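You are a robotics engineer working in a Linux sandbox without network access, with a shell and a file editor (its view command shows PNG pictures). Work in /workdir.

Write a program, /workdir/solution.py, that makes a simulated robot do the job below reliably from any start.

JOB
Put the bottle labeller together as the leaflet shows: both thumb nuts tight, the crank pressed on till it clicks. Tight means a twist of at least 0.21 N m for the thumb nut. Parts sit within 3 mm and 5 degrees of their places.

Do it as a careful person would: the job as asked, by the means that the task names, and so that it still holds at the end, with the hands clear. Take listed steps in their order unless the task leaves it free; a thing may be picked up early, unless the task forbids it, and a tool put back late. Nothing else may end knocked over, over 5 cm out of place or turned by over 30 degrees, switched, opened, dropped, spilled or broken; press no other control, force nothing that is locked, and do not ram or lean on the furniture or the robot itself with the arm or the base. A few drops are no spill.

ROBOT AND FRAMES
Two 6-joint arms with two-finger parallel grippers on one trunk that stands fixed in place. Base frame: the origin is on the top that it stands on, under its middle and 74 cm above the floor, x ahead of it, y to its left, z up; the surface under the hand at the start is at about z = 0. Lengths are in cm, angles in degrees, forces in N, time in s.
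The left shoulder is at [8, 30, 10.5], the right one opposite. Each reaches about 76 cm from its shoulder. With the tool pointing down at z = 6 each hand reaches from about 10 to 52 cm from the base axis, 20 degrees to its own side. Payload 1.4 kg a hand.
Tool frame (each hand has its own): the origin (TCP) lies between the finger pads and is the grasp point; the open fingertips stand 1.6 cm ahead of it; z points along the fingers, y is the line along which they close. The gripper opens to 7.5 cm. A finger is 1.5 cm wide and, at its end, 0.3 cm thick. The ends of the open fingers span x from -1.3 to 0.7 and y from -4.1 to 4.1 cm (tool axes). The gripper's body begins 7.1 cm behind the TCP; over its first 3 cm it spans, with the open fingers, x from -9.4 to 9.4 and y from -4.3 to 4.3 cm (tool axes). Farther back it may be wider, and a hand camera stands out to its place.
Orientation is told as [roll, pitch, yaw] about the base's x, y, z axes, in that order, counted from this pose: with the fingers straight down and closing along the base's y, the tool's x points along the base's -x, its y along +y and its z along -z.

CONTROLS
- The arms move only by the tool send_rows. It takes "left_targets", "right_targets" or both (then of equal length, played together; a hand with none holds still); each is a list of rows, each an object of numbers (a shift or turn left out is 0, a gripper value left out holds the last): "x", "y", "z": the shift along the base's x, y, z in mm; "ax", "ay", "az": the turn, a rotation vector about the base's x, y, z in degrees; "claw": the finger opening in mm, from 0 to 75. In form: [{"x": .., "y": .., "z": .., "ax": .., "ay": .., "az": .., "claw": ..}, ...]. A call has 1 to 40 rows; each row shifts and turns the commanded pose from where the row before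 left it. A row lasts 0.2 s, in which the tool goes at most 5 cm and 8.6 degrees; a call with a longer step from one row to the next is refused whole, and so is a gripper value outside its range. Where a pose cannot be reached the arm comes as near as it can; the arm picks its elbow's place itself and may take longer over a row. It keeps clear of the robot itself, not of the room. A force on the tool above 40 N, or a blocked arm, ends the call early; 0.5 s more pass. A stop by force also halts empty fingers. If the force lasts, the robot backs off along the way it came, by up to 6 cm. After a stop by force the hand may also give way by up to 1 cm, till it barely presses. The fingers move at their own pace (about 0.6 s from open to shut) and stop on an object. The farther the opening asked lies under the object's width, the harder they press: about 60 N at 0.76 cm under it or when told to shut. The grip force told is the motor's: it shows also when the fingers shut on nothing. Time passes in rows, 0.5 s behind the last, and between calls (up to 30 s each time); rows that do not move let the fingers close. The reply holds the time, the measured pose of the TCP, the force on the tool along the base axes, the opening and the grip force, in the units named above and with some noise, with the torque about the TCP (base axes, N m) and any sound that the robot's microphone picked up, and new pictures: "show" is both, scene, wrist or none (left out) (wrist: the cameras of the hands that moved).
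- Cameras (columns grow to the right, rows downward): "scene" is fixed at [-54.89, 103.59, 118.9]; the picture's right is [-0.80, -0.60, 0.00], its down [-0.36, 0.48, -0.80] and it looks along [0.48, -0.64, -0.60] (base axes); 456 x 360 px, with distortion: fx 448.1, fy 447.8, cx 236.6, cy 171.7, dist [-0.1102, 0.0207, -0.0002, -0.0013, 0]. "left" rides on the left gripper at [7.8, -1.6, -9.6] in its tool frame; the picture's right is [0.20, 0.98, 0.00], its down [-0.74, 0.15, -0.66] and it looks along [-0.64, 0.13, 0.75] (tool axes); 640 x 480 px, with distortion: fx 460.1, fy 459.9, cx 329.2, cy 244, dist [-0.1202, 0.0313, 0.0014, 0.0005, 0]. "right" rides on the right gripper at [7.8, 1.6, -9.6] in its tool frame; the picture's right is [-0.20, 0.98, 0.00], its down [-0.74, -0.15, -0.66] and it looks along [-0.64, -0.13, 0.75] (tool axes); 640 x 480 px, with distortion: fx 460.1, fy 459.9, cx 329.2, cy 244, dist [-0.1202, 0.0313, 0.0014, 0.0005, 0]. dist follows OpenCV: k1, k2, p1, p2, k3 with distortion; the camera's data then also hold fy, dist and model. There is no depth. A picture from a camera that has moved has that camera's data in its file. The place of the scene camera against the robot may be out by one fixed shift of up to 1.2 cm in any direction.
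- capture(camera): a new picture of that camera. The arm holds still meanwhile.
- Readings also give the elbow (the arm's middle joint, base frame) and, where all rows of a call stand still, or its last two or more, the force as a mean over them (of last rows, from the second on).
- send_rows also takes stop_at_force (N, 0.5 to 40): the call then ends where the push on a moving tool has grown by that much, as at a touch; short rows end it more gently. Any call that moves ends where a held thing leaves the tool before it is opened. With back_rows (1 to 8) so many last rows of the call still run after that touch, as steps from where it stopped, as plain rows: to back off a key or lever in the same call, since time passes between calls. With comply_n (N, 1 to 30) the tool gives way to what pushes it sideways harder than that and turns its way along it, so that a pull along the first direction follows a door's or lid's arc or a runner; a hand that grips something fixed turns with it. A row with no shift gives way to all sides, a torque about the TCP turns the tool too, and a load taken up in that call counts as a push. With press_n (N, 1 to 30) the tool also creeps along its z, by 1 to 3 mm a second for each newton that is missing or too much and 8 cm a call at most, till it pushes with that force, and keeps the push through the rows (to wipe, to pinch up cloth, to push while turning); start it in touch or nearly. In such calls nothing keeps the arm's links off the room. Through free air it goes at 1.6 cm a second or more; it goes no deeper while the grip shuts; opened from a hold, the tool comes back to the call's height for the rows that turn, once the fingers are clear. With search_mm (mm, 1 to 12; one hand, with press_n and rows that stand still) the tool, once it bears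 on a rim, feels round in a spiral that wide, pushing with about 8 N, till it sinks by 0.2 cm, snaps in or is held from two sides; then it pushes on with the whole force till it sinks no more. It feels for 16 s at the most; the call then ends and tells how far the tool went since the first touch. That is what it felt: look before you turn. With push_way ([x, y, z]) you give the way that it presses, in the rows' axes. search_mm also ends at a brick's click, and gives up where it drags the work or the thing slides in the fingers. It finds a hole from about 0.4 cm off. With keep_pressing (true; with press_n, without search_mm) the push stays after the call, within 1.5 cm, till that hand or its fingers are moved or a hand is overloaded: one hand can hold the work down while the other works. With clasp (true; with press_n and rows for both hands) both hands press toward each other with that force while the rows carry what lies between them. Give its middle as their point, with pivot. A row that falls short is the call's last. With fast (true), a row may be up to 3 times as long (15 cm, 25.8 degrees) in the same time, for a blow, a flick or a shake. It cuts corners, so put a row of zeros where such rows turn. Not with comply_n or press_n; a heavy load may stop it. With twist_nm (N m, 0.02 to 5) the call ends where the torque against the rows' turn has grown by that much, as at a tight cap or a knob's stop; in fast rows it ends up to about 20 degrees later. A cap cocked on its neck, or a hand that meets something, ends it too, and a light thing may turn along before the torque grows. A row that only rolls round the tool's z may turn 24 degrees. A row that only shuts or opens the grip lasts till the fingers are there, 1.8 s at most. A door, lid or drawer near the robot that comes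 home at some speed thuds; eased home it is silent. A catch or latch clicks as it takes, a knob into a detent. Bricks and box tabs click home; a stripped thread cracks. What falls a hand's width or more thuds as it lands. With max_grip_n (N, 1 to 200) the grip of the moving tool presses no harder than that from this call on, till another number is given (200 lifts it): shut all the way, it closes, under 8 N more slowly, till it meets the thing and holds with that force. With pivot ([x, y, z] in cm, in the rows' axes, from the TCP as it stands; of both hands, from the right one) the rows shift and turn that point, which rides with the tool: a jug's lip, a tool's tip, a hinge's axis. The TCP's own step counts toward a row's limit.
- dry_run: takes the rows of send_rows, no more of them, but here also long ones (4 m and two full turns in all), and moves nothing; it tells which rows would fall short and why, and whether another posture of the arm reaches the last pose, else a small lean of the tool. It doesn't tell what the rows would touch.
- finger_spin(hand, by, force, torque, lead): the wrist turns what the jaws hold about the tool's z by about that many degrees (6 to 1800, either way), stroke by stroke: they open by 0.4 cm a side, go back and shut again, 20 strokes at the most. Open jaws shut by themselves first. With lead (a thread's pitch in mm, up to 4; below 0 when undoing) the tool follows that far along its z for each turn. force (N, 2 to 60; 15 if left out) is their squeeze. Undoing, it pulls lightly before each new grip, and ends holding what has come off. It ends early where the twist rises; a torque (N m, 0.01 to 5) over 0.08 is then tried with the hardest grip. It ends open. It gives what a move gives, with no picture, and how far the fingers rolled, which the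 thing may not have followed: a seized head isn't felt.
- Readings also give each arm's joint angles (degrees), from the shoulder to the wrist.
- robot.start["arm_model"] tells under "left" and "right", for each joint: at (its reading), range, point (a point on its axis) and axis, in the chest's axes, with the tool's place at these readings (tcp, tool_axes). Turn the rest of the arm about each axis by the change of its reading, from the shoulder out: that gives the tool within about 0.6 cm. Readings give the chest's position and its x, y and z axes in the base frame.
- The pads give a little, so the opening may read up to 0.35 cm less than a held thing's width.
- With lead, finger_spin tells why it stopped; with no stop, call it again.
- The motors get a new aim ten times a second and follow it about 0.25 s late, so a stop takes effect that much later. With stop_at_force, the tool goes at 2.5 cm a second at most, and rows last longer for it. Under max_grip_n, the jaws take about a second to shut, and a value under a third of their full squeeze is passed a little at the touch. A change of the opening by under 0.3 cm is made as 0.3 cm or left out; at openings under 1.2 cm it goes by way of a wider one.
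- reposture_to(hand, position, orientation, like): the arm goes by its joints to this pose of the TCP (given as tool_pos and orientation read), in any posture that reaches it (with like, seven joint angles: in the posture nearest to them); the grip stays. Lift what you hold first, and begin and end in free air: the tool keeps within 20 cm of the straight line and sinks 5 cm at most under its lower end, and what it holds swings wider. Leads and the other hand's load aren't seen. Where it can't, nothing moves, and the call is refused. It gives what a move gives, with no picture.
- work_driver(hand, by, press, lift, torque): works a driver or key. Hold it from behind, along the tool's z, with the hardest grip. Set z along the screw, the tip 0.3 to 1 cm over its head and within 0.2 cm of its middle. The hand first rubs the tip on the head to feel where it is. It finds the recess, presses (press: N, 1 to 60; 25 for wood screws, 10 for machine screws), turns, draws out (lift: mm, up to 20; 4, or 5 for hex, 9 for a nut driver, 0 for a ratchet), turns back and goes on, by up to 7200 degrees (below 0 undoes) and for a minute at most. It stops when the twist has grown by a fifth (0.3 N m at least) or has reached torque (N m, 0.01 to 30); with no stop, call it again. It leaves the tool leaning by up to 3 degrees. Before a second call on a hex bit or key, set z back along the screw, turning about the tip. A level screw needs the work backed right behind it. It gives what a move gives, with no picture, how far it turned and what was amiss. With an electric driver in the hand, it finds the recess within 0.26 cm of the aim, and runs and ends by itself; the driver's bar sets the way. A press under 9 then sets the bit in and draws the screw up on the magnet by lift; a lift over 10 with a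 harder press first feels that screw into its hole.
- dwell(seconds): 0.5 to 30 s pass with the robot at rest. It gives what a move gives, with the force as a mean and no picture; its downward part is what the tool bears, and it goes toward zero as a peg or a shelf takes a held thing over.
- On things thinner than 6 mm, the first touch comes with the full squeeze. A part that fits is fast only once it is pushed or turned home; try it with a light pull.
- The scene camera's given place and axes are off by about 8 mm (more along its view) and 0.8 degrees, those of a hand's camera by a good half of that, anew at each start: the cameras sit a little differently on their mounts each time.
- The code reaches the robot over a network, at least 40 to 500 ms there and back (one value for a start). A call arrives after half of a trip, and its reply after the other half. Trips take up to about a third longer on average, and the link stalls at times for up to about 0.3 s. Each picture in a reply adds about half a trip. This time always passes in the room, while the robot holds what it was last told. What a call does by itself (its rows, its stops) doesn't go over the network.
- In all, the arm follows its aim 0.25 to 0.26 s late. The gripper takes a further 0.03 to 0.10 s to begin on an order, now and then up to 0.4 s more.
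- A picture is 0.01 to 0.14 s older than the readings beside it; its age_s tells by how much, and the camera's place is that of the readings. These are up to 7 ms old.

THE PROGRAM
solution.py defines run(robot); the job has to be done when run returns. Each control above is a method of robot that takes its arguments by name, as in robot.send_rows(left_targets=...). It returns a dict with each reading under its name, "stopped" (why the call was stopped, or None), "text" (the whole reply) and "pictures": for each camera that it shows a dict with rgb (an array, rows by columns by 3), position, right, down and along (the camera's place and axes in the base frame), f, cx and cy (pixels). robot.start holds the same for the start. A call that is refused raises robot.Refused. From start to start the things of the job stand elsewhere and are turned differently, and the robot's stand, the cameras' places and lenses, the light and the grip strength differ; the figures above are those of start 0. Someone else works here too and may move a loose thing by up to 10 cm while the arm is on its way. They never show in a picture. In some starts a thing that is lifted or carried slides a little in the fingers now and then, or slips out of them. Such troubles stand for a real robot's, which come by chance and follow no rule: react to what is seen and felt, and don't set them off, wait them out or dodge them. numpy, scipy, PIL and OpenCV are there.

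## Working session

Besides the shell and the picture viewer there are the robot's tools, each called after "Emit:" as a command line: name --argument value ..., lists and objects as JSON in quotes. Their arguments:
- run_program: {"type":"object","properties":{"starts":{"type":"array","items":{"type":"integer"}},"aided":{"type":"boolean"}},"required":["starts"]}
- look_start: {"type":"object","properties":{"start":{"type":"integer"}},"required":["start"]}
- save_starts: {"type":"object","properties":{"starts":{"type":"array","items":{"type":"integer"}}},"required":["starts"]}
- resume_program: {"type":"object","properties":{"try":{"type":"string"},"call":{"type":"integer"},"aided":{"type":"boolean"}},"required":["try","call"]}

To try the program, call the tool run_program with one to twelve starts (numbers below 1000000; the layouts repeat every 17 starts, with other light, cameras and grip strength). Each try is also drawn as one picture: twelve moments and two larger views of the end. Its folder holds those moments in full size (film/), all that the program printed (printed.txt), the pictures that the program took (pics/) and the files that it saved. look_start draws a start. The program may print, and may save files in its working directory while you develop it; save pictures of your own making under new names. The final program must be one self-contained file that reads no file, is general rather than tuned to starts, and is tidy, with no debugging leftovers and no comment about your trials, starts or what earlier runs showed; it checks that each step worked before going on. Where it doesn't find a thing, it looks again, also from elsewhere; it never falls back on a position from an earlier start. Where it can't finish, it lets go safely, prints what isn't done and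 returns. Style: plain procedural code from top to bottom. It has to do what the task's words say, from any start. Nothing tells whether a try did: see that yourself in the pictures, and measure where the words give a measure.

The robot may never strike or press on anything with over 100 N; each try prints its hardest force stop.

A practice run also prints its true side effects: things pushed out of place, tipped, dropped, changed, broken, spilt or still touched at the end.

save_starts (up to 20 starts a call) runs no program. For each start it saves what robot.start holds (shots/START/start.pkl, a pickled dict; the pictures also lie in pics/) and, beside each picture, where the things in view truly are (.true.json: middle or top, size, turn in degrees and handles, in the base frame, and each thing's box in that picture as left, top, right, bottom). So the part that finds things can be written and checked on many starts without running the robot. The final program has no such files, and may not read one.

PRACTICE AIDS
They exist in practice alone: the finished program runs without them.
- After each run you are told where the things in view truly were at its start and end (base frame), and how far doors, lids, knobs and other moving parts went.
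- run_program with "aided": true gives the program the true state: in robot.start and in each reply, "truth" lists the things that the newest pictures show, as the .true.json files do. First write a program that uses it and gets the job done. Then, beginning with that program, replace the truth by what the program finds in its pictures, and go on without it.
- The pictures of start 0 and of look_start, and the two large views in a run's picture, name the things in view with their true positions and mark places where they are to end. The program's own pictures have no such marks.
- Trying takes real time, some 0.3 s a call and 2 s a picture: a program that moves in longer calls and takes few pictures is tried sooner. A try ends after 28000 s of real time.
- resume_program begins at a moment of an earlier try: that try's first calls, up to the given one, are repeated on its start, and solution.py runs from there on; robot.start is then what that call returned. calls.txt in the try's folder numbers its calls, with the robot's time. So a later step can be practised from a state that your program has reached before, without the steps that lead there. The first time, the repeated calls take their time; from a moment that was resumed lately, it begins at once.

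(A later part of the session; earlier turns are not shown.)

```bash
cd /workdir && cat src/50_seeing.py src/60_finding.py
```

```text
# ---------------------------------------------------------------- seeing

WIDTH, HEIGHT = 700, 530
LEVELS = 4096
FINGER_EDGES = [[(0.68, 0.29, 1.56), (0.68, 0.78, -1.1), (0.68, 2.42, -5.05)],
                [(0.55, 0, 1.6), (-0.25, 0, 1.58), (-0.5, 0, 1.42), (-1.45, 0, 0.48), (-3.0, 0.06, -1.28),
                 (-4.65, 0.2, -3.08)]]
FINGER_PIECES = [
    [(x, y, 1.6) for x in (0.68, -0.3) for y in (0, 0.29)] + [(x, y, -1.1) for x in (0.68, -2.9) for y in (0, 0.78)],
    [(x, y, -1.1) for x in (0.68, -2.9) for y in (0, 0.78)] + [(x, 2.65, -5.5) for x in (0.68, -6.8)]
    + [(x, y, -7.2) for x in (0.68, -8.2) for y in (0.3, 2.65)]]
BODY_PIECE = [(x, y, z) for x in (-9.4, 1.0) for y in (-6, 6) for z in (-6.3, -10)]
HULLS = [np.unique(ConvexHull(p).equations.round(5), axis=0) for p in FINGER_PIECES + [BODY_PIECE]]


def make_view(hand, picture):
    """An undistorted picture as brightness and two tints, with the state of the hand that took it."""
    f, cx, cy = picture['f'], picture['cx'], picture['cy']
    lens = np.array([[f, 0, cx], [0, picture['fy'], cy], [0, 0, 1]])
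    ideal = np.array([[f, 0, cx + 30], [0, f, cy + 25], [0, 0, 1]])
    mx, my = cv2.initUndistortRectifyMap(lens, np.array(picture['dist']), None, ideal, (WIDTH, HEIGHT), cv2.CV_32FC1)
    rgb = cv2.remap(picture['rgb'], mx, my, cv2.INTER_CUBIC, borderMode=cv2.BORDER_REPLICATE)
    r, g, b = cv2.split(np.log(cv2.GaussianBlur(rgb.astype(np.float32), (0, 0), 0.8) + 20))
    image = np.dstack([(r + g + b) / 3, 1.5 * (r - g), 1.5 * ((r + g) / 2 - b)])
    rows, columns = picture['rgb'].shape[:2]
    view = dict(hand=hand, f=f, c=ideal[:2, 2], width=opening(hand), load=ARM[hand]['load'],
                q=inverse(hand, camera_pose(picture) @ inv(ARM[hand]['told']))[0],
                image=(LEVELS * image).astype(np.int16),
                inside=(mx > 3) & (my > 3) & (mx < columns - 4) & (my < rows - 4))
    place_view(view)
    return view


def place_view(view):
    view['tool'] = true_pose(view['hand'], view['q'])
    view['T'] = view['tool'] @ ARM[view['hand']]['mount']


def look(hand):
    return make_view(hand, STATE['robot'].capture(camera=hand)['pictures'][hand])


def project(view, P):
    c = (P - view['T'][:3, 3]) @ view['T'][:3, :3]
    return view['f'] * c[..., :2] / np.maximum(c[..., 2:], 0.5) + view['c']


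def shades(view):
    return view['image'].astype(np.float32) / LEVELS


def halved(image):
    return image[1::2, 1::2].copy()


def pixel(image, u):
    """The values of an image, or of a halved one, at the pixels u, and zero outside it."""
    column, row, step = np.rint(u[..., 0]).astype(int), np.rint(u[..., 1]).astype(int), HEIGHT // len(image)
    inside = (column >= 0) & (column < WIDTH) & (row >= 0) & (row < HEIGHT)
    return image[row * inside // step, column * inside // step] * inside


def segment(a, b, step):
    a, b = np.array(a, float), np.array(b, float)
    count = max(2, int(norm(b - a) / step))
    return np.c_[a + (np.arange(count)[:, None] + 0.5) / count * (b - a), np.tile(unit(b - a), (count, 1))]


def circle(x, y, r, z, step):
    a = np.linspace(0, 2 * np.pi, max(12, int(2 * np.pi * r / step)), endpoint=False)
    return np.c_[x + r * np.cos(a), y + r * np.sin(a), z + 0 * a, -np.sin(a), np.cos(a), 0 * a]


def edges(shape, eye):
    """Points and tangents along a shape's sharp edges, and along its round sides as seen from the eye."""
    step = shape.get('step', 0.2)
    if 'edges' not in shape:
        found = [circle(x, y, r, z, step) for x, y, r, *ends in shape.get('cyl', []) + shape.get('ring', [])
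                 for z in ends]
        for x0, x1, y0, y1, *ends in shape.get('box', []) + shape.get('slot', []):
            rim = [(x0, y0), (x1, y0), (x1, y1), (x0, y1)]
            found += [segment(rim[i - 1] + (z,), rim[i] + (z,), step) for i in range(4) for z in ends]
            found += [segment(p + (ends[0],), p + (ends[1],), step) for p in rim if len(ends) == 2]
        shape['edges'] = np.vstack(found)
    found = [shape['edges']]
    for x, y, r, z0, z1 in shape.get('cyl', []):
        away = np.hypot(eye[0] - x, eye[1] - y)
        for side in (-1, 1) if away > r else ():
            a = np.arctan2(eye[1] - y, eye[0] - x) + side * np.arccos(r / away)
            foot = (x + r * np.cos(a), y + r * np.sin(a))
            found.append(segment(foot + (z0,), foot + (z1,), step))
    return np.vstack(found)


def behind_shape(shape, Q, eye, shrink):
    """Which of the points Q the shape hides from the eye, all in the shape's frame."""
    D, hidden = eye - Q + 1e-9, np.zeros(len(Q), bool)
    for x, y, r, z0, z1 in shape.get('cyl', []):
        p, a = Q[:, :2] - (x, y), (D[:, :2] ** 2).sum(1)
        b = (p * D[:, :2]).sum(1) / a
        half = np.sqrt(np.maximum(b * b - ((p * p).sum(1) - (r - shrink) ** 2) / a, 0))
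        low, high = (z0 + shrink - Q[:, 2]) / D[:, 2], (z1 - shrink - Q[:, 2]) / D[:, 2]
        enter = np.maximum(np.maximum(-b - half, np.minimum(low, high)), 0)
        hidden |= enter < np.minimum(np.minimum(-b + half, np.maximum(low, high)), 1)
    for box in shape.get('box', []):
        low, high = (np.add(box[0::2], shrink) - Q) / D, (np.subtract(box[1::2], shrink) - Q) / D
        hidden |= np.maximum(np.minimum(low, high).max(1), 0) < np.minimum(np.maximum(low, high).min(1), 1)
    return hidden


def behind_hand(hand, width, Q):
    """Which of the points Q, in the tool's frame, the hand hides from its own camera."""
    eye, hidden = ARM[hand]['mount'][:3, 3], np.zeros(len(Q), bool)
    for hull, side, out in [(h, s, width / 2) for h in HULLS[:2] for s in (-1, 1)] + [(HULLS[2], 1, 0)]:
        p, e = Q * (1, side, 1) - (0, out, 0), eye * (1, side, 1) - (0, out, 0)
        rate = (e - p) @ hull[:, :3].T + 1e-9
        s = (0.08 - p @ hull[:, :3].T - hull[:, 3]) / rate
        hidden |= np.maximum(np.where(rate < 0, s, 0).max(1), 0) < np.minimum(np.where(rate > 0, s, 1).min(1), 1)
    return hidden


def behind_things(view, P, name):
    """Which of the points P are hidden by things other than the named one."""
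    eye, hidden = view['T'][:3, 3], np.zeros(len(P), bool)
    others = dict(THINGS)
    if view['load']:
        others[view['load']['name']] = view['tool'] @ view['load']['pose']
    u = project(view, P)
    for other, T in others.items():
        if other != name and len(P):
            box = project(view, apply(T, corners(shape_of(other))))
            near = ((u > box.min(0) - 15) & (u < box.max(0) + 15)).all(1) & ~hidden
            if near.any():
                hidden[near] = behind_shape(shape_of(other), apply(inv(T), P[near]), apply(inv(T), eye), 0.12)
    return hidden


def own_edges(view, name, T):
    """Points and tangents of the edges that the thing itself does not hide; fewer where they point at the eye."""
    eye = apply(inv(T), view['T'][:3, 3])
    E = edges(shape_of(name), eye)
    across = norm(np.cross(E[:, 3:], unit(E[:, :3] - eye)), axis=1)
    E = E[1.5 * across > 0.618 * np.arange(len(E)) % 1]
    E = E[~behind_shape(shape_of(name), E[:, :3], eye, 0.012)]
    return apply(T, E[:, :3]), E[:, 3:] @ T[:3, :3].T


def normals(view, P, tangents):
    u = project(view, P)
    return u, unit((project(view, P + 0.01 * tangents) - u)[..., ::-1] * (-1, 1))


def outline(view, name, T):
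    """The edge points of a thing that should show in a view, their pixels and their normals there."""
    P, tangents = own_edges(view, name, T)
    u, n = normals(view, P, tangents)
    shows = pixel(view['inside'], u) & ((P - view['T'][:3, 3]) @ view['T'][:3, 2] > 2)
    shows[shows] = ~behind_hand(view['hand'], view['width'], apply(inv(view['tool']), P[shows]))
    shows[shows] = ~behind_things(view, P[shows], name)
    return P[shows], u[shows], n[shows]


def match(view, u, n, reach, faint=0.04):
    """Offsets along the normals to the nearest clear edge in the picture, and how clear each is."""
    s = np.arange(-int(reach) - 2, int(reach) + 3, dtype=np.float32)
    profile = 0
    for aside in (-1.2, 0, 1.2):
        at = (u[:, None] + s[:, None] * n[:, None] + aside * (n[:, ::-1] * (1, -1))[:, None]).astype(np.float32)
        profile = profile + cv2.remap(view['image'], at[..., 0], at[..., 1], cv2.INTER_LINEAR,
                                      borderMode=cv2.BORDER_REPLICATE) / (3 * LEVELS)
    slope = norm(profile[:, 2:] - profile[:, :-2], axis=2) / 2
    a, b, c, s = slope[:, :-2], slope[:, 1:-1], slope[:, 2:], s[2:-2]
    merit = ((b >= a) & (b > c)) * b / (b + faint) * np.exp(-0.5 * (s / (0.7 * reach)) ** 2)
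    best = np.arange(len(u)), merit.argmax(1)
    a, b, c = a[best], b[best], c[best]
    offset = s[best[1]] + np.clip(0.5 * (a - c) / (a - 2 * b + c - 1e-9), -0.5, 0.5)
    return offset, (merit[best] > 0) * b * b / (b * b + 0.02 ** 2)


def slopes(view, P, n, pivot):
    """How far each edge moves along its normal in the picture, per shift and turn about the pivot."""
    c = (P - view['T'][:3, 3]) @ view['T'][:3, :3]
    g = view['f'] / c[:, 2:] * np.c_[n, -(n * c[:, :2]).sum(1) / c[:, 2]] @ view['T'][:3, :3].T
    return np.c_[g, np.cross(P - pivot, g)]


def change(A, B, pivot):
    """The shift and turn about the pivot that take frame A to frame B."""
    M = B @ inv(A)
    return np.concatenate([apply(M, pivot) - pivot, turn_of(M[:3, :3])])


def fit(name, T, views, reaches, spread, slack=1.5, axes=np.eye(3)):
    """Refines a thing's pose on its edges in the views.

    The spread is how far the pose may be off, as six deviations along the axes. Each view may also
    be off by some pixels of slack. Returns the pose, the share of edges found, their number and the
    information that they give.
    """
    middle, first, size = middle_of(shape_of(name)), T, 6 + 2 * len(views)
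    stiff = np.diag(np.r_[spread, np.repeat(slack * np.ones(len(views)), 2)] ** -2.0)
    stiff[:6, :6] = np.kron(np.eye(2), axes) @ stiff[:6, :6] @ np.kron(np.eye(2), axes.T)
    offsets = np.zeros((len(views), 2))
    for reach in reaches:
        pivot, rows, misses, weights = apply(T, middle), [], [], []
        for i, view in enumerate(views):
            P, u, n = outline(view, name, T)
            if len(P) > 3:
                miss, weight = match(view, u + offsets[i], n, reach)
                row = np.zeros((len(P), size))
                row[:, :6], row[:, 6 + 2 * i:8 + 2 * i] = slopes(view, P, n, pivot), n
                rows.append(row), misses.append(miss), weights.append(weight)
        if not rows:
            return T, 0.0, 0, np.zeros((6, 6))
        J, miss, weight = np.vstack(rows), np.concatenate(misses), np.concatenate(weights)
        drift, x = np.r_[change(first, T, pivot), offsets.ravel()], np.zeros(size)
        for _ in range(5):
            w = weight / (1 + ((miss - J @ x) / (0.35 * reach)) ** 2) ** 2 / max(1.5, 0.5 * reach) ** 2
            information = J.T @ (J * w[:, None])
            x = np.linalg.solve(information + stiff, J.T @ (w * miss) - stiff @ drift)
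        T, offsets = nudged(T, x[:6], pivot), offsets + x[6:].reshape(-1, 2)
    share = np.mean(weight * np.exp(-0.5 * (miss - J @ x) ** 2))
    return T, share, len(miss), information[:6, :6]


def fit_mount(view, mount):
    """Refines where the camera sits on its hand, on the edges of the fingers. Also returns the share of edges found."""
    lines = [(np.array(line) + (0, view['width'] / 2, 0)) * (1, side, 1) for line in FINGER_EDGES for side in (-1, 1)]
    E = np.vstack([segment(a, b, 0.1) for line in lines for a, b in zip(line[:-1], line[1:])])
    told = ARM[view['hand']]['told']
    stiff = np.diag(np.repeat([0.5, 0.005], 3) ** -2.0)
    for reach in (40, 30, 20, 12, 8, 5, 3, 2, 2):
        camera, eye = dict(view, T=mount), mount[:3, 3]
        u, n = normals(camera, E[:, :3], E[:, 3:])
        shows = (u[:, 0] > 40) & (u[:, 0] < WIDTH - 40) & (u[:, 1] < HEIGHT - 40)
        miss, weight = match(camera, u[shows], n[shows], reach, faint=0.25)
        J, x = -slopes(camera, E[shows, :3], n[shows], eye), np.zeros(6)
        for _ in range(8):
            w = weight / (1 + ((miss - J @ x) / (0.3 * reach)) ** 2) ** 2 / (0.8 * reach) ** 2
            x = np.linalg.solve(J.T @ (J * w[:, None]) + stiff, J.T @ (w * miss) - stiff @ change(told, mount, eye))
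        mount = nudged(mount, x, eye)
    return mount, np.mean(np.abs(miss - J @ x) < 1)


# ---------------------------------------------------------------- finding things

def open_view(view):
    """The part of the picture that the hand leaves free."""
    if 'open' not in view:
        mask, camera = view['inside'].astype(np.uint8), dict(view, T=ARM[view['hand']]['mount'])
        for piece in [(np.array(p) + (0, view['width'] / 2, 0)) * (1, s, 1) for p in FINGER_PIECES for s in (-1, 1)]:
            cv2.fillConvexPoly(mask, cv2.convexHull(project(camera, piece).astype(np.int32)), 0)
        mask[HEIGHT - 70:] = 0
        view['open'] = cv2.erode(mask, np.ones((9, 9), np.uint8))
    return view['open']


def edge_maps(view, tolerance):
    """For each of eight directions, how clear an edge of that direction lies within the tolerance."""
    key = ('edges', tolerance)
    if key not in view:
        image = cv2.GaussianBlur(shades(view), (0, 0), 1.0)
        gx, gy = (cv2.Sobel(image, cv2.CV_32F, *order) / 8 for order in ((1, 0), (0, 1)))
        a, b = (gx * gx - gy * gy).sum(2), 2 * (gx * gy).sum(2)
        power = np.hypot(a, b) + 1e-9
        clear = power / (power + 0.015 ** 2) * open_view(view)
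        disc = cv2.getStructuringElement(cv2.MORPH_ELLIPSE, (2 * tolerance + 1,) * 2)
        maps = []
        for angle in np.arange(8) * np.pi / 4:
            along = np.maximum((a * np.cos(angle) + b * np.sin(angle)) / power, 0) ** 2
            maps.append(halved(cv2.dilate(cv2.blur((255 * clear * along).astype(np.uint8), (3, 3)), disc)))
        view[key] = np.array(maps)
    return view[key]


def rate_places(name, R, places, views, tolerance):
    """How well the views show a thing's edges, if it is turned by R and has its middle at each of the places."""
    total, count, middle = np.zeros(len(places)), np.zeros(len(places)), places.mean(0)
    for view in views:
        P, tangents = own_edges(view, name, frame(R, middle - R @ middle_of(shape_of(name))))
        few = np.linspace(0, len(P) - 1, min(len(P), 9 * tolerance + 10)).astype(int)
        n = normals(view, P[few], tangents[few])[1]
        direction = np.rint(np.arctan2(n[:, 1], n[:, 0]) * 8 / np.pi).astype(int) % 8
        u, free = project(view, P[few] + (places - middle)[:, None]) / 2, halved(open_view(view))
        at = np.ravel_multi_index((u[..., 1].astype(int), u[..., 0].astype(int)), free.shape, 'clip')
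        fair = colour_map(view, name) & view.get('unknown', 1)
        found = edge_maps(view, tolerance).take(at + direction * free.size) * fair.take(at)
        total += found.mean(1) / 255
        count += free.take(at).mean(1)
    return total / (count + 0.3)


def balance_white(views):
    """Takes the brightest quarter of one camera's pictures for white."""
    samples = [shades(view)[open_view(view) > 0][::20].copy() for view in views]
    bright = np.vstack([s[s[:, 0] > np.percentile(s[:, 0], 75)] for s in samples])
    ARM[views[0]['hand']]['white'] = np.median(bright, 0)


def colour_map(view, name, within=7):
    """Marks the pixels that lie near a patch of the thing's colour."""
    colour = shape_of(name).get('colour')
    if (colour, within) not in view:
        near = np.ones((HEIGHT, WIDTH), np.uint8)
        if colour:
            image = shades(view) - ARM[view['hand']]['white']
            tint, (tolerance, darkest, lightest) = np.array(colour[:2]), colour[2:]
            share = np.clip(image[..., 1:] @ tint / (tint @ tint), 0.55, 1.25)
            near = (norm(image[..., 1:] - share[..., None] * tint, axis=2) < tolerance) & \
                   (image[..., 0] > darkest) & (image[..., 0] < lightest)
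            near = cv2.erode(near.astype(np.uint8), np.ones((3, 3), np.uint8))
        view[colour, within] = halved(cv2.dilate(near, np.ones((2 * within + 1,) * 2, np.uint8)))
    return view[colour, within]


def mark_known(views, name):
    """Marks, in each view, the pixels where no other known thing accounts for an edge."""
    for view in views:
        mask = np.ones((HEIGHT, WIDTH), np.uint8)
        for other, T in THINGS.items():
            for u in outline(view, other, T)[1] if other != name else ():
                cv2.circle(mask, (int(u[0]), int(u[1])), 4, 0, -1)
        if 'leaflet' in THINGS:
            sheet = apply(THINGS['leaflet'], np.insert(grid(0, 32.4, -21, 21, 1.2), 2, 0, axis=1))
            ahead = sheet[(sheet - view['T'][:3, 3]) @ view['T'][:3, 2] > 3]
            if len(ahead):
                cv2.fillConvexPoly(mask, cv2.convexHull(project(view, ahead).astype(np.int32)), 0)
        view['unknown'] = halved(mask)


def grid(x0, x1, y0, y1, step=0.5):
    return np.mgrid[x0:x1 + 0.01:step, y0:y1 + 0.01:step].reshape(2, -1).T


def best_poses(name, options, tolerance, count):
    """The best rated poses, apart from one another, among options of a turn, places for the middle and views."""
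    rated = []
    for R, places, views in options:
        rates = rate_places(name, R, places, views, tolerance)
        for _ in range(2):
            i = rates.argmax()
            rated.append((rates[i], R, places[i]))
            rates[norm(places - places[i], axis=1) < 2] = 0
    chosen = []
    for _, R, place in sorted(rated, key=lambda entry: -entry[0]):
        if len(chosen) < count and sum(norm(place - other) < 2 for _, other in chosen) < 3:
            chosen.append((R, place))
    return [frame(R, place - R @ middle_of(shape_of(name))) for R, place in chosen]


def ground(xy):
    """The height of the table, a board or the deck's plate at these places."""
    height = np.zeros(xy.shape[:-1])
    for name in LANDMARKS:
        if name in THINGS:
            plate, T = SHAPES[name]['box'][0], THINGS[name]
            on = (np.abs((xy - T[:2, 3]) @ T[:2, :2]) < (plate[1], plate[3])).all(-1)
            height[on] = plate[5]
    return height


def upright(up):
    """The least turn that makes this direction point upward."""
    up = unit(np.array(up, float))
    axis = np.cross(up, UP)
    return turn(np.arccos(np.clip(up[2], -1, 1)) * (unit(axis) if norm(axis) > 1e-6 else np.array([1.0, 0, 0])))


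def resting_options(name, ups, xy, views):
    """Each way in which a part may lie, with the places of its middle when it rests at each of xy."""
    shape, options = shape_of(name), []
    rim, blocks = corners(shape) - middle_of(shape), np.unique(xy // 10, axis=0, return_inverse=True)[1].ravel()
    blocks = [(blocks == i, views_of(np.r_[xy[blocks == i].mean(0), 2], views, 5, 3)) for i in set(blocks)]
    for up in ups:
        sweep = np.ptp(rim, axis=0).max() / 2 * (np.hypot(up[0], up[1]) if is_round(shape) else 1)
        for yaw in np.linspace(0, 2 * np.pi, max(1, int(9 * sweep)), endpoint=False):
            R = about(2, yaw) @ upright(up)
            points = rim @ R.T
            points = points[np.argsort(points[:, 2])[:len(points) // 2]]
            places = np.c_[xy, (ground(xy[:, None] + 0.9 * points[:, :2]) - points[:, 2]).max(1)]
            options += [(R, places[among], near) for among, near in blocks]
    return options


def is_round(shape):
    return 'box' not in shape


def agreement(name, T, views):
    """The share of a part's outline that lies beside its colour; less if other things account for much of it."""
    outlines = [(view, outline(view, name, T)[1]) for view in views]
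    coloured = np.concatenate([pixel(colour_map(view, name), u) for view, u in outlines])
    new = np.concatenate([pixel(view['unknown'], u) for view, u in outlines])
    return coloured.mean() * min(1, new.mean() / 0.55) if len(new) else 0.0


def views_of(point, views, count=5, size=1):
    """Those of the views that show the surroundings of a point best."""
    around = point + size * np.vstack([np.eye(3), -np.eye(3)])
    merits = [pixel(open_view(view), project(view, around)).mean() / norm(point - view['T'][:3, 3])
              * ((point - view['T'][:3, 3]) @ view['T'][:3, 2] > 5) for view in views]
    return [views[i] for i in np.argsort(merits)[::-1][:count] if merits[i] > 0.008]


def refine(name, T, views, spread=(1, 1, 0.5, 0.3, 0.3, 0.3), slack=2.5):
    """Fits a part to the views that show it. Returns its pose and how well it fits."""
    views = views_of(apply(T, middle_of(shape_of(name))), views)
    T, share, count, _ = fit(name, T, views, (12, 8, 5, 3, 2, 2), spread, slack)
    return T, share * agreement(name, T, views) * count / (count + 15) * min(1, 0.45 * len(views)) if count else 0.0


def likely_places(name, views, xy):
    """Those of the places that are free and that have edges and the part's colour near them in most views."""
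    places = np.c_[xy, ground(xy) + 1.2]
    likely, shown = np.zeros(len(xy)), np.zeros(len(xy))
    for view in views:
        if 'busy' not in view:
            view['busy'] = cv2.dilate((edge_maps(view, 5).max(0) > 130).astype(np.uint8), np.ones((23, 23), np.uint8))
        u = project(view, places)
        free = pixel(open_view(view), u) * ((places - view['T'][:3, 3]) @ view['T'][:3, 2] > 5)
        likely += free * pixel(colour_map(view, name, 30) & view['busy'], u)
        shown += free
    return xy[(likely > 0.55 * shown) & (gap_to_things(places, skip=[name, 'holders', *LANDMARKS]) > 0.3)]


def search(name, views, xy):
    """The pose of a part over the places xy that fits the views best, and how well it fits."""
    mark_known(views, name)
    xy, ups, best = likely_places(name, views, xy), shape_of(name)['ups'], (None, 0.0)
    for stage in range(3):
        if stage == 0:
            starts = [THINGS['right board'] @ HELD_ON_BOARD[name]] if name in HELD_ON_BOARD else []
            starts += [shift(z=z) @ seat(name) for z in (0, 0.7)] if name in STATE['last seen'] else []
        else:
            starts = best_poses(name, resting_options(name, ups[:2] if stage == 1 else ups[2:], xy, views), 5, 9)
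        for T, score in [refine(name, T, views) for T in starts]:
            if score > best[1] and gap_to_things(apply(T, middle_of(shape_of(name))), [name, 'holders', 'deck']) > 0.1:
                best = T, score
        if best[1] > SURE + 0.08:
            break
    return best


# ---------------------------------------------------------------- calibration

LANDMARKS = {'deck': (26, 44, -30, -4), 'right board': (24, 44, -56, -36), 'left board': (22, 44, 2, 26)}


def sight(name, view, starts, reaches):
    """Fits a landmark in one view. A good fit is kept as a sighting, for the calibration."""
    fits = [fit(name, T, [view], reaches, [2, 2, 2, 0.06, 0.06, 0.06], slack=0.01) for T in starts]
    T, share, count, information = max(fits, key=lambda found: found[1] * found[2] / (found[2] + 40))
    if share < 0.5 or count < 70:
        return None
    pivot = apply(T, middle_of(shape_of(name)))
    spread = inv(information + 1e-3 * np.eye(6))
    eye = view['T'][:3, 3]
    lever = np.eye(6)
    lever[:3, 3:] = np.cross(np.eye(3), pivot - eye).T
    spread = 4 * spread + lever @ np.diag(np.repeat([0.06, 0.003], 3) ** 2) @ lever.T
    STATE['sightings'] = [s for s in STATE['sightings'] if s['view'] is not view or s['name'] != name]
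    STATE['sightings'].append(dict(name=name, view=view, seen=inv(view['T']) @ T, weight=np.linalg.cholesky(inv(spread)).T))
    return T


def calibrate(views):
    """Finds the offsets of the arms, and the places of the landmarks on the table, that fit all sightings."""
    names = sorted({s['name'] for s in STATE['sightings']})
    spread = np.tile(np.repeat([0.03, 0.03, 0.5, 0.02, 0.08, 0.005], 3), 2)

    def misfit(x):
        ARM['left']['fix'], ARM['right']['fix'] = x[:18], x[18:36]
        for name, (px, py, yaw) in zip(names, x[36:].reshape(-1, 3)):
            THINGS[name] = frame(about(2, yaw), (px, py, 0))
        misses = [x[:36] / spread]
        for hand in ARM:
            own = [s for s in STATE['sightings'] if s['view']['hand'] == hand]
            q = np.array([s['view']['q'] for s in own] + [PARKED[hand]])
            tools = true_pose(hand, q)
            misses.append((tools - forward(hand, q)[0])[:, :3, 3].mean(0) / 0.3)
            for s, camera in zip(own, tools @ ARM[hand]['mount']):
                miss = s['weight'] @ change(THINGS[s['name']], camera @ s['seen'], centre(s['name']))
                misses.append(miss / (1 + miss @ miss / 25) ** 0.35)
        return np.concatenate(misses)

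    places = [(*THINGS[name][:2, 3], yaw_of(THINGS[name])) for name in names]
    first = np.r_[ARM['left']['fix'], ARM['right']['fix'], np.ravel(places)]
    misfit(least_squares(misfit, first, x_scale=np.r_[spread, [1, 1, 0.03] * len(names)], max_nfev=8).x)
    for view in views:
        place_view(view)


def find_landmark(name, views):
    """Looks for a landmark in the views of one hand, till three of them agree on it."""
    x0, x1, y0, y1 = LANDMARKS[name]
    expected = centre(name) if name in THINGS else np.array([(x0 + x1) / 2, (y0 + y1) / 2, 0])
    points = np.c_[grid(-12, 12, -12, 12, 3), np.zeros(81)] + expected * (1, 1, 0)
    found = []
    for view in sorted(views, key=lambda v: -pixel(open_view(v), project(v, points)).mean())[:6]:
        height = middle_of(shape_of(name))[2]
        places = np.array([(x, y, height + z) for x, y in grid(x0, x1, y0, y1, 0.8) for z in (-1.2, 0, 1.2)])
        options = [(about(2, yaw), places, [view]) for yaw in np.radians(np.arange(-28, 29, 4))]
        T = sight(name, view, best_poses(name, options, 7, 5), (20, 14, 9, 6, 4, 3, 2))
        if T is not None:
            found.append(T)
            if sum(norm(T[:3, 3] - other[:3, 3]) < 4 for other in found) >= 3:
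                break
    if found:
        typical = min(found, key=lambda T: sum(norm(T[:3, 3] - other[:3, 3]) for other in found))
        THINGS.setdefault(name, typical)
    return bool(found)
```

```bash
cd /workdir && cat src/70_looking.py src/80_planning.py
```

```text
# ---------------------------------------------------------------- looking around

SIDES = {'left': (13, 54, -9, 33), 'right': (13, 54, -64, -9)}
RANDOM = np.random.default_rng(0)


def viewpoints(hand, points, distances, tries=4000):
    """Free postures in which the hand's camera looks down at one of the points."""
    R = about(2, RANDOM.uniform(-np.pi, np.pi, tries)) @ about(0, RANDOM.uniform(-0.9, 0.9, tries)) \
        @ about(1, RANDOM.uniform(-0.6, 1.0, tries)) @ DOWN
    seen = apply(ARM[hand]['mount'], unit(np.array([0, -0.2, 1])) * RANDOM.uniform(*distances, (tries, 1)))
    T = frame(R, RANDOM.choice(points, tries) - (R @ seen[..., None])[..., 0])
    q, margin = solve(hand, T)
    across = T[:, 1, 3] > 10 if hand == 'right' else T[:, 1, 3] < -18
    q = q[(margin > 4) & ((T @ ARM[hand]['mount'])[:, 2, 2] < -0.55) & ~across][:500]
    return q[clearance(hand, q, 7.5) > 1.8] if len(q) else q


def inspect(hand, points, count, distances, name=None):
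    """Takes pictures of the points, or of the named thing that they belong to, from several sides."""
    make_room(hand)
    q = viewpoints(hand, points, distances)[:120 if name else None]
    if not len(q):
        raise Trouble('the %s hand finds no place to look from' % hand)
    cameras = [dict(ARM[hand]['view'], T=T) for T in true_pose(hand, q) @ ARM[hand]['mount']]
    rays = np.array([camera['T'][:3, 3] - points for camera in cameras])
    worth = np.array([pixel(open_view(ARM[hand]['view']), project(camera, points)) for camera in cameras])
    worth = worth * np.minimum(distances[0] / norm(rays, axis=2), 1) * (unit(rays)[..., 2] > 0.45)
    if name:
        worth *= [~behind_things(camera, points, name) for camera in cameras]
    rays, chosen, here = unit(rays), [], ARM[hand]['aim']
    for _ in range(count):
        i = np.argmax(worth.mean(1) * (1 - 0.08 * np.abs(q - here).max(1)))
        worth *= np.where(worth[i] > 0, np.clip(0.7 * norm(rays - rays[i], axis=2), 0.05, 0.6), 1)
        chosen.append(q[i])
    views = []
    while chosen:
        travel(hand, chosen.pop(np.abs(np.array(chosen) - ARM[hand]['aim']).max(1).argmin()), 7.5)
        views.append(look(hand))
    return views


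def scan(hand, xy, count):
    return inspect(hand, np.c_[xy, np.full(len(xy), 2.0)], count, (26, 35))


def set_up_camera(hand, views):
    starts = ARM[hand]['told'] @ frame(t=0.8 * (np.array(list(np.ndindex(5, 5, 5))) - 2))
    fits = [fit_mount(views[i % len(views)], start) for i, start in enumerate(starts)]
    best = max(fits, key=lambda found: found[1])[0]
    ARM[hand]['mount'] = max((fit_mount(view, best) for view in views), key=lambda found: found[1])[0]
    for view in views + [ARM[hand]['view']]:
        view.pop('open', None)
        place_view(view)
    balance_white(views)


def find_leaflet(views):
    lean, places = about(1, -np.radians(54.5)), grid(54, 67, -24, 8, 0.8)
    near = views_of(np.array([54, -8, 5.0]), views, 6, 14)
    options = [(about(2, yaw) @ lean, np.c_[places, np.full(len(places), 13.1)], near)
               for yaw in np.radians(np.arange(-16, 17, 2))]
    starts = best_poses('leaflet', options, 7, 4)
    for _ in range(2):
        fits = [fit('leaflet', T, views, (14, 9, 6, 4, 3), [1, 1, 0.1, 0.005, 0.02, 0.05], 3) for T in starts]
        T, share, count, _ = max(fits, key=lambda found: found[1])
        starts = [T @ shift(y=y) for y in np.arange(-6, 7, 1.2)]
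    if share > 0.55 and count > 200:
        THINGS['leaflet'] = shift(-0.6) @ T


def side_of(name):
    """The hand on whose side a part is, or belongs as long as it has not been found."""
    if name in THINGS:
        return 'left' if centre(name)[1] > -4 else 'right'
    return 'left' if 'reel' in name or 'nut' in name else 'right'


def survey():
    """Calibrates both arms and finds the deck, the boards, the leaflet and the parts."""
    views = {}
    for hand in ARM:
        travel(hand, PARKED[hand], 7.5)
        ARM[hand]['view'] = look(hand)
    for hand, count in (('right', 14), ('left', 11)):
        x0, x1, y0, y1 = SIDES[hand]
        views[hand] = scan(hand, grid(x0, x1, y0 - 8 * (hand == 'left'), y1 + 8 * (hand == 'right'), 2), count)
        set_up_camera(hand, views[hand])
    for name, hand in (('deck', 'right'), ('right board', 'right'), ('left board', 'left'), ('deck', 'left')):
        if not find_landmark(name, views[hand]):
            views[hand] += scan(hand, grid(*LANDMARKS[name], 2), 6)
            if not find_landmark(name, views[hand][-6:]):
                raise Trouble('the %s was not found' % name)
        calibrate(views['left'] + views['right'])
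    for reaches in ((14, 9, 6, 4, 3, 2), (5, 3, 2, 2)):
        for view in views['left'] + views['right']:
            for name in LANDMARKS:
                sight(name, view, [THINGS[name]], reaches)
        calibrate(views['left'] + views['right'])
    STATE['sightings'].clear()
    THINGS['holders'] = THINGS['right board']
    find_leaflet(views['left'] + views['right'])
    STATE['unseen height'] = 0
    for name in sorted(SEATS, key=lambda part: ('guide' in part, 'crank' in part)):
        hand = side_of(name)
        T, score = search(name, views[hand], grid(*SIDES[hand]))
        if score > FOUND:
            THINGS[name] = T
        note('found', name, score=score, at=centre(name) if name in THINGS else None)
    STATE['wall'] = min([-58.5] + [apply(T, corners(shape_of(name)))[:, 1].min() for name, T in THINGS.items()
                                   if centre(name)[0] > 30]) - 1.5


def levelled(name, T):
    """The pose set exactly flat, if the part nearly is so and the ground under it is level."""
    shape = shape_of(name)
    under = ground(apply(T, corners(shape))[:, :2])
    up = min((np.array(way) for way in ((0, 0, 1), (0, 0, -1))), key=lambda way: norm(T[:3, :3] @ way - UP))
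    if np.ptp(under) > 0 or norm(T[:3, :3] @ up - UP) > 0.12 * 3 / np.ptp(corners(shape), axis=0).max() + 0.05:
        return T
    return nudged(T, np.r_[0, 0, 0, turn_of(upright(T[:3, :3] @ up))], apply(T, middle_of(shape)))


def turned_to_bore(name, T, views):
    """The spool's pose, turned about its axis so that its square bore fits the views."""
    turns, clear = frame(about(2, np.radians(np.arange(-45, 45, 3)))), np.zeros(30)
    for view in views if name == 'winding spool' else ():
        own = fit(name, T, [view], (4, 2), [0.1] * 3 + [0.002] * 3, 0.01)[0]
        for i, pose in enumerate(own @ turns):
            P, u, n = outline(view, name, pose)
            inner = norm(apply(inv(pose), P)[:, :2], axis=1) < 1
            if inner.any():
                off, weight = match(view, u[inner], n[inner], 4)
                clear[i] += weight @ np.exp(-0.5 * (off / 1.2) ** 2)
    note('bore', name, clear=clear) if clear.any() else None
    return T @ turns[(clear + np.roll(clear, 1) + np.roll(clear, -1)).argmax()] if clear.any() else T


def move_landmark(name, T):
    """Puts a landmark at T, together with what it carries."""
    plate, before = SHAPES[name]['box'][0], THINGS[name]
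    for other in THINGS:
        x, y, _ = apply(inv(before), centre(other))
        if other == name or other not in LANDMARKS and abs(x) < plate[1] and abs(y) < plate[3]:
            THINGS[other] = T @ inv(before) @ THINGS[other]


def follow(name, views):
    """Updates the place of a landmark. Returns False if the views show that it is no longer there."""
    T, share, count, _ = fit(name, THINGS[name], views, (14, 9, 6, 4, 3, 2), [0.3, 0.3, 0.1, 1e-4, 1e-4, 0.015])
    note('follow', name, share=share, count=count, moved=change(THINGS[name], T, centre(name))) if count > 150 else None
    if count > 150 and share > 0.4 and (name == 'deck' or norm(T[:3, 3] - THINGS[name][:3, 3]) > 0.5):
        move_landmark(name, T)
    return count < 150 or share > 0.4


def find_again(name):
    """Looks for a landmark that has been moved."""
    x, y, z = centre(name)
    views = scan('left' if y > 0 else 'right', grid(x - 16, x + 16, y - 18, y + 18, 3), 7)
    xy, views = grid(x - 12, x + 12, y - 12, y + 12, 0.7), views_of(centre(name), views, 5, 10)
    options = [(about(2, yaw) @ THINGS[name][:3, :3], np.c_[xy, np.full(len(xy), z)], views)
               for yaw in np.radians(np.arange(-45, 46, 3))]
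    fits = [fit(name, T, views, (14, 9, 6, 4, 3, 2), [1, 1, 0.05, 1e-4, 1e-4, 0.05])
            for T in [THINGS[name]] + best_poses(name, options, 7, 5)]
    T, share, _, _ = max(fits, key=lambda found: found[1])
    note('again', name, share=share, moved=change(THINGS[name], T, centre(name)))
    if share < 0.35:
        raise Trouble('the %s was not found again' % name)
    move_landmark(name, T)


def look_for(name, hand):
    """Searches round where a part was last seen, and then all over the table."""
    areas = [(side, grid(*SIDES[side]), 10) for side in sorted(SIDES, key=lambda side: side != hand)]
    if name in STATE['last seen']:
        x, y, _ = STATE['last seen'][name]
        areas.insert(0, (hand, grid(max(x - 13, 8), min(x + 13, 58), max(y - 13, -68), min(y + 13, 38)), 7))
    for side, xy, count in areas:
        T, score = search(name, scan(side, xy[::13], count), xy)
        note('search', name, score=score, at=None if T is None else T[:3, 3])
        if score > FOUND:
            THINGS[name] = T
            return
    raise Trouble('the %s was not found' % name)


def deck_in(view):
    """The deck's pose as it shows in one view, which tells little about depth; the share and number of edges found."""
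    return fit('deck', THINGS['deck'], [view], (14, 9, 6, 4, 3, 2), [0.3, 0.3, 0.04, 0.004, 0.004, 0.004], 0.01,
               view['T'][:3, :3])[:3]


def aligned(view):
    """The view with its camera put right by the deck, if enough of that shows."""
    T, share, count = deck_in(view)
    mend = THINGS['deck'] @ inv(T) if share > 0.35 and count > 80 else np.eye(4)
    return dict(view, T=mend @ view['T'], tool=mend @ view['tool'])


def refine_on_pin(name, views):
    """Fits a part as one that can only slide along its pin and turn about it."""
    R, middle = (inv(seat(name)) @ THINGS[name])[:3, :3], middle_of(shape_of(name)) * UP
    R, views = upright(R[:, 2] * np.sign(R[2, 2])) @ R, [aligned(view) for view in views]
    starts = [seat(name) @ frame(R, middle - R @ middle + height * UP)
              for height in (0, 0.4, 0.8, max(1.2, off_seat(name, THINGS[name])[1]))]
    return max((refine(name, T, views, (0.03, 0.03, 0.1, 0.005, 0.005, 0.1), 1.5) for T in starts),
               key=lambda found: found[1])


def locate(name, hand):
    """Looks closely at a part, and searches for it if it is not where it was."""
    for _ in range(3):
        if name not in THINGS:
            look_for(name, hand)
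            hand = side_of(name)
        views = inspect(hand, apply(THINGS[name], corners(shape_of(name))), 3, (16, 24), name)
        moved = [landmark for landmark in LANDMARKS if not follow(landmark, views)]
        for landmark in moved:
            find_again(landmark)
        mark_known(views, name)
        T, score = refine(name, THINGS[name], views)
        T = levelled(name, T)
        if off_seat(name, THINGS[name])[0] < 1.5:
            pinned, pinned_score = refine_on_pin(name, views)
            note('pinned', name, free=score, score=pinned_score, off=np.array(off_seat(name, T)))
            if pinned_score > 0.75 * score:
                T, score = pinned, pinned_score
        note('locate', name, score=score, moved=change(THINGS[name], T, centre(name)), view=views[0], items=[(name, T)])
        if score > FOUND:
            THINGS[name] = turned_to_bore(name, T, views)
            return
        if not moved:
            STATE['last seen'][name] = centre(name)
            del THINGS[name]
    raise Trouble('the %s could not be seen clearly' % name)


# ---------------------------------------------------------------- grasps
# A grip is a frame of the tool in the part's frame: the fingers close across a point of the part,
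# leaning about their closing line. A part's symmetries give further grasps with the same grip.

PADS = (((0, 0, 0.8), 0), ((0.2, 0, 1.2), 1.2))
TIPS = (((0.45, 0, 1.38), 2.5), ((-0.25, 0, 1.25), 2.5))
BRIM = (((0.1, 0, 1.8), 2.5),)


def grips(point, width, tilts, yaws=(0,), rolls=(0,), pads=PADS, cost=0.0):
    found = []
    for pad, extra in pads:
        for roll, yaw, tilt in np.radians([(roll, yaw, tilt) for roll in rolls for yaw in yaws for tilt in tilts]):
            pose = frame(about(0, roll) @ about(2, yaw) @ about(1, tilt) @ DOWN, point) @ shift(*-np.array(pad))
            found.append(dict(pose=pose, width=width, open=min(7.5, width + (1.2 if extra else 1.8)),
                              cost=cost + extra + 1.2 * abs(tilt)))
    return found


def symmetries(count, height=None):
    """Turns about a part's axis, also with the part upside down if a height is given."""
    turns = frame(about(2, np.arange(count) * 2 * np.pi / count))
    return turns if height is None else np.vstack([turns, turns @ frame(about(1, np.pi), (0, 0, height))])


def roller(width):
    """Grips for a roller: near its end, and, to fetch it out of a corner, in its middle or by both ends."""
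    return grips((0, 0, 4.0), width, STEEP) + grips((0, 0, 2.5), width, (90, -75, 75), pads=PADS + TIPS[:1], cost=1.0) \
        + grips((0, 0, 2.5), 5.0, (0,), rolls=(90,), pads=PADS + TIPS[:1], cost=2.0)


def settling(*pairs):
    """Ways to set a part down: how far it leans when it is let go, and when it has settled."""
    return [leaning(*pair) for pair in pairs]


SLIGHT, STEEP = (0, -12, 12, -24, 24, -36, 36), (0, -15, 15, -30, 30, -42, 42, -52, 52, -62, 62, -75, 75, -90, 90)
OVER = (180, -160, 160, -145, 145, -138, 138)
FLAT, ROLLING = settling((0, 0)), settling((0, 0), (90, 90))
HANDLING = {
    'reel plate': dict(grips=grips((0, 0, 1.55), 3.7, SLIGHT), same=symmetries(24), force=40, rests=FLAT),
    'label reel': dict(grips=grips((0, 0, 3.4), 5.8, STEEP) + grips((0, 2.3, 2.25), 4.5, (0,), rolls=(-90,), cost=3.0),
                       same=symmetries(24, 4.5), force=20, rests=ROLLING),
    'reel cover': dict(grips=grips((0, 0, 1.95), 2.58, SLIGHT), same=symmetries(24), force=40, rests=FLAT),
    'thumb nut': dict(grips=grips((0, 0, 1.05), 2.96, (-6,) + STEEP) + grips((0, 0, 0.96), 2.96, OVER, pads=TIPS)
                      + grips((0, 0.7, 0.7), 1.4, (0,), rolls=(-90,), cost=2.0), same=symmetries(24), force=40,
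                      rests=settling((0, 0), (22, 0), (90, 90), (97, 90), (180, 180))),
    'guide roller': dict(grips=roller(2.2), same=symmetries(24, 5), force=50, rests=ROLLING),
    'press roller': dict(grips=roller(3.2), same=symmetries(24, 5), force=50, rests=ROLLING),
    'bridge bar': dict(grips=grips((0, 0, 0.5), 2.6, SLIGHT, (90,))
                       + [grip for y in (1.5, 3, 4.5) for grip in grips((0, y, 0.5), 2.6, (0, -20, 20), (90,), cost=5 + y)]
                       + [grip for y in (0, -3, 3) for grip in grips((0.7, y, 0.4), 0.8, (90, 70, 110), rolls=(90,), cost=3.0)],
                       same=symmetries(2, 0.8), force=60, twist=0.03, rests=settling((0, 0), (63, 0))),
    'peel plate': dict(grips=grips((0, 0, 4.6), 0.5, SLIGHT) + grips((0, 0, 4.6), 4.0, STEEP, (90,), cost=1.0)
                       + grips((0, 0.1, 4.6), 4.0, STEEP, (90, -90), pads=TIPS)
                       + grips((0, 0.1, 2.8), 4.0, STEEP[-4:], (90, -90), pads=TIPS, cost=1.0)
                       + [grip for x in (0, 1.2) for grip in grips((x, 0.1, 2.8), 5.6, (0, -15, 15), rolls=(-90,), pads=TIPS, cost=3.0)],
                       same=symmetries(2, 5.6), force=50, twist=0.04, hop=0.11, rests=[[(0, 1, 0)] * 2] + FLAT),
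    'winding spool': dict(grips=grips((0, 0, 5.25), 5.2, STEEP[:11], range(0, 90, 15))
                          + grips((0, 0, 2.7), 3.5, (90,), range(0, 90, 15), cost=2.0),
                          same=symmetries(4, 5.4), force=60, twist=0.2, rests=ROLLING),
    'crank': dict(grips=grips((0, 0, 1.3), 2.4, SLIGHT, (0, 180)) + grips((4, 0, 3.3), 1.52, STEEP, (90, -90))
                  + grips((0, 0, 0.95), 1.9, STEEP[:9], (0, 180), (90, -90), PADS + BRIM),
                  same=symmetries(1), force=60, rests=[[up] * 2 for up in SHAPES['crank']['ups'][:3]]),
}
RELAY_COST = 5.0


def handling(name):
    return HANDLING[name.rstrip(' 12')]


def way_out(tool):
    """The steepest way that lies in the plane of the fingers."""
    closing = tool[..., :3, 1]
    return unit(UP - closing * closing[..., 2:])


def canonical(name, T):
    """The same pose, with a round part turned about its axis so that its y axis lies level."""
    if len(handling(name)['same']) < 24 or T[2, 2] ** 2 > 0.9999:
        return T
    return T @ frame(about(2, np.arctan2(T[2, 1], T[2, 0])))


def view_cost(name, eyes):
    """How badly the place where a part enters shows from these eyes: too flat, too steep or behind something."""
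    mouth = apply(seat(name), entry_of(name) * UP)
    rays = unit(eyes - mouth)
    slope = np.degrees(np.arcsin(rays[:, 2]))
    gaps = gap_to_things(mouth + np.arange(2, 9)[:, None, None] * rays, [name]).min(0)
    return np.maximum(35 - slope, 0) / 12 + np.maximum(slope - 62, 0) / 12 + np.clip(1.2 - gaps, 0, 1.5)


def rate_grasps(name, T, seated=False, least=0.03):
    """For each hand and grip, the cost of the best grasp of a part that lies at T, and the tool's pose for it.

    The hand keeps the least gap to all things; under zero it may brush them, at a price.
    """
    how, known, rated = handling(name), THINGS.get(name), []
    heights = (0, 1.5, entry_of(name) + HOVER if seated else 3.5)
    swivels = seated and name == 'crank'
    THINGS[name], same = T, symmetries(24) if swivels else how['same']
    tools = canonical(name, T) @ same @ np.array([grip['pose'] for grip in how['grips']])[:, None]
    sizes = [(grip['open'], grip['width']) for grip in how['grips']]
    for hand in ARM:
        poses = frame(t=np.array(heights)[:, None, None, None] * way_out(tools)) @ tools
        q, margin = solve(hand, poses)
        across = tools[..., 1, 3] > 8 if hand == 'right' else tools[..., 1, 3] < -16
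        fair = (margin.min(0) > 3) & (tools[..., 2, 2] < -0.3) & (np.abs(tools[..., 2, 1]) < 0.55) & ~across
        costs = np.where(fair, 6 / np.maximum(margin.min(0), 3) + 2 * np.abs(tools[..., 2, 1]), np.inf)
        costs += 0.5 * swivels * np.abs(yaw_of(same))
        if seated:
            costs[fair] += view_cost(name, (poses[-1] @ ARM[hand]['mount'])[fair][:, :3, 3])
        for shunned in STATE['shunned']:
            alike = (tools[..., :3, :3] * shunned[:3, :3]).sum((-1, -2)) > 2.85
            costs += 2.0 * (alike & (norm((tools - shunned)[..., :2, 3], axis=-1) < 4))
        for level in q:
            for size in set(sizes):
                among = np.isfinite(costs) & np.array([other == size for other in sizes])[:, None]
                if among.any():
                    gaps = np.minimum(clearance(hand, level[among], size[0], [name] * swivels),
                                      clearance(hand, level[among], size[1], [name]))
                    price = 0.4 / (np.clip(gaps, 0, 0.8) + 0.1) - 0.44 + 60 * np.maximum(0.03 - gaps, 0)
                    costs[among] += np.where(gaps > least, price, np.inf)
        rated += [dict(hand=hand, grip=grip, cost=row.min(), tool=choices[row.argmin()])
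                  for grip, row, choices in zip(how['grips'], costs, tools)]
    THINGS[name] = known
    if known is None:
        del THINGS[name]
    return rated


def costs_of(grasps):
    return np.array([grasp['cost'] for grasp in grasps])


def free_spots(name, count=2):
    """Level, free places on the table between the arms, where a part can be set down."""
    xy, shape = grid(14, 30, -30, 6, 1), shape_of(name)
    reach = norm(corners(shape)[:, :2] - middle_of(shape)[:2], axis=1).max() + 0.8
    level = np.ptp(ground(xy[:, None] + reach * circle(0, 0, 1, 0, 0.4)[:, :2]), axis=1) == 0
    room = gap_to_things(np.c_[xy, np.full(len(xy), 6.0)], skip=[name]) + np.minimum(
        gap_to_things(np.c_[xy, np.full(len(xy), 2.0)], skip=[name], table=False) - reach, 4)
    merit, spots = np.where(level, room - 0.25 * norm(xy - (20, -8), axis=1), -99), []
    for _ in range(count):
        best = xy[merit.argmax()]
        merit[norm(xy - best, axis=1) < 7] = -99
        spots.append(np.r_[best, ground(best[None])])
    return spots


def resting_at(name, R, spot):
    rim = corners(shape_of(name)) @ R.T
    return frame(R, spot - np.r_[(R @ middle_of(shape_of(name)))[:2], rim[:, 2].min()])


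def nut_stroke(name):
    """The right tool's poses on a seated nut along the longest turn that the arm can make, and where to come in."""
    grip = handling(name)['grips'][0]
    tools = seat(name) @ frame(about(2, -np.radians(np.arange(0, 720, 6)))) @ grip['pose']
    q, margin = solve('right', frame(t=np.outer((0, 1.2, 4), UP))[:, None] @ tools)
    gaps = clearance('right', q[0], grip['open'], [name, 'deck', 'reel cover', 'bridge bar'])
    run = max(np.split(np.arange(120), np.flatnonzero((margin[:2].min(0) < 3.5) | (gaps < 0.3))), key=len)[1:]
    if len(run) < 12:
        raise Trouble('the right hand has no room to turn the %s' % name)
    return tools[run], np.argmax(np.minimum(margin[2, run[:-8]], 9) - 0.02 * np.arange(len(run) - 8))


def relays(name, rests):
    """For each way to set the part down on the table, the grasps that leave it and those that take it again."""
    found = []
    for spot in free_spots(name):
        for ups in rests:
            turns = 1 if is_round(shape_of(name)) and abs(ups[0][2]) == 1 else 12
            for R in about(2, np.arange(turns) * np.pi / 6):
                rated = [rate_grasps(name, resting_at(name, R @ upright(up), spot)) for up in dict.fromkeys(ups)]
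                found.append((rated[0], rated[-1]))
    return found


def plan(name):
    """The next move of a part: the grasp where it lies, the grasp where it goes, and whether that is its seat."""
    rim = apply(THINGS[name], corners(shape_of(name)))
    sunk = np.clip(np.min(ground(rim[:, :2])) - rim[:, 2].min(), 0, 0.5)
    here = rate_grasps(name, shift(z=sunk) @ THINGS[name], least=-0.15)
    there = rate_grasps(name, seat(name), seated=True)
    if 'nut' in name:
        stroke, way_in = nut_stroke(name)
        for grasp in there:
            square = grasp['grip'] is handling(name)['grips'][0] and grasp['hand'] == 'right'
            grasp.update(cost=0 if square else np.inf, tool=stroke[way_in])
    own = np.array([grasp['grip']['cost'] for grasp in here])
    to_go, targets, stops, rests = own + costs_of(there), np.array(there), [], handling(name)['rests']
    for enough, ways in ((RELAY_COST + 2, rests[:1]), (2 * RELAY_COST + 4, rests[1:])):
        if (costs_of(here) + to_go).min() > enough:
            stops += relays(name, ways)
            for leave, take in stops * 4:
                by_stop = own + costs_of(leave) + RELAY_COST + (costs_of(take) + to_go).min()
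                targets, to_go = np.where(by_stop < to_go, leave, targets), np.minimum(by_stop, to_go)
    best = np.argmin(costs_of(here) + to_go)
    if not np.isfinite(here[best]['cost'] + to_go[best]):
        raise Trouble('no grasp was found for the %s' % name)
    return dict(here[best], tool=shift(z=-sunk) @ here[best]['tool']), targets[best], targets[best] is there[best]
```

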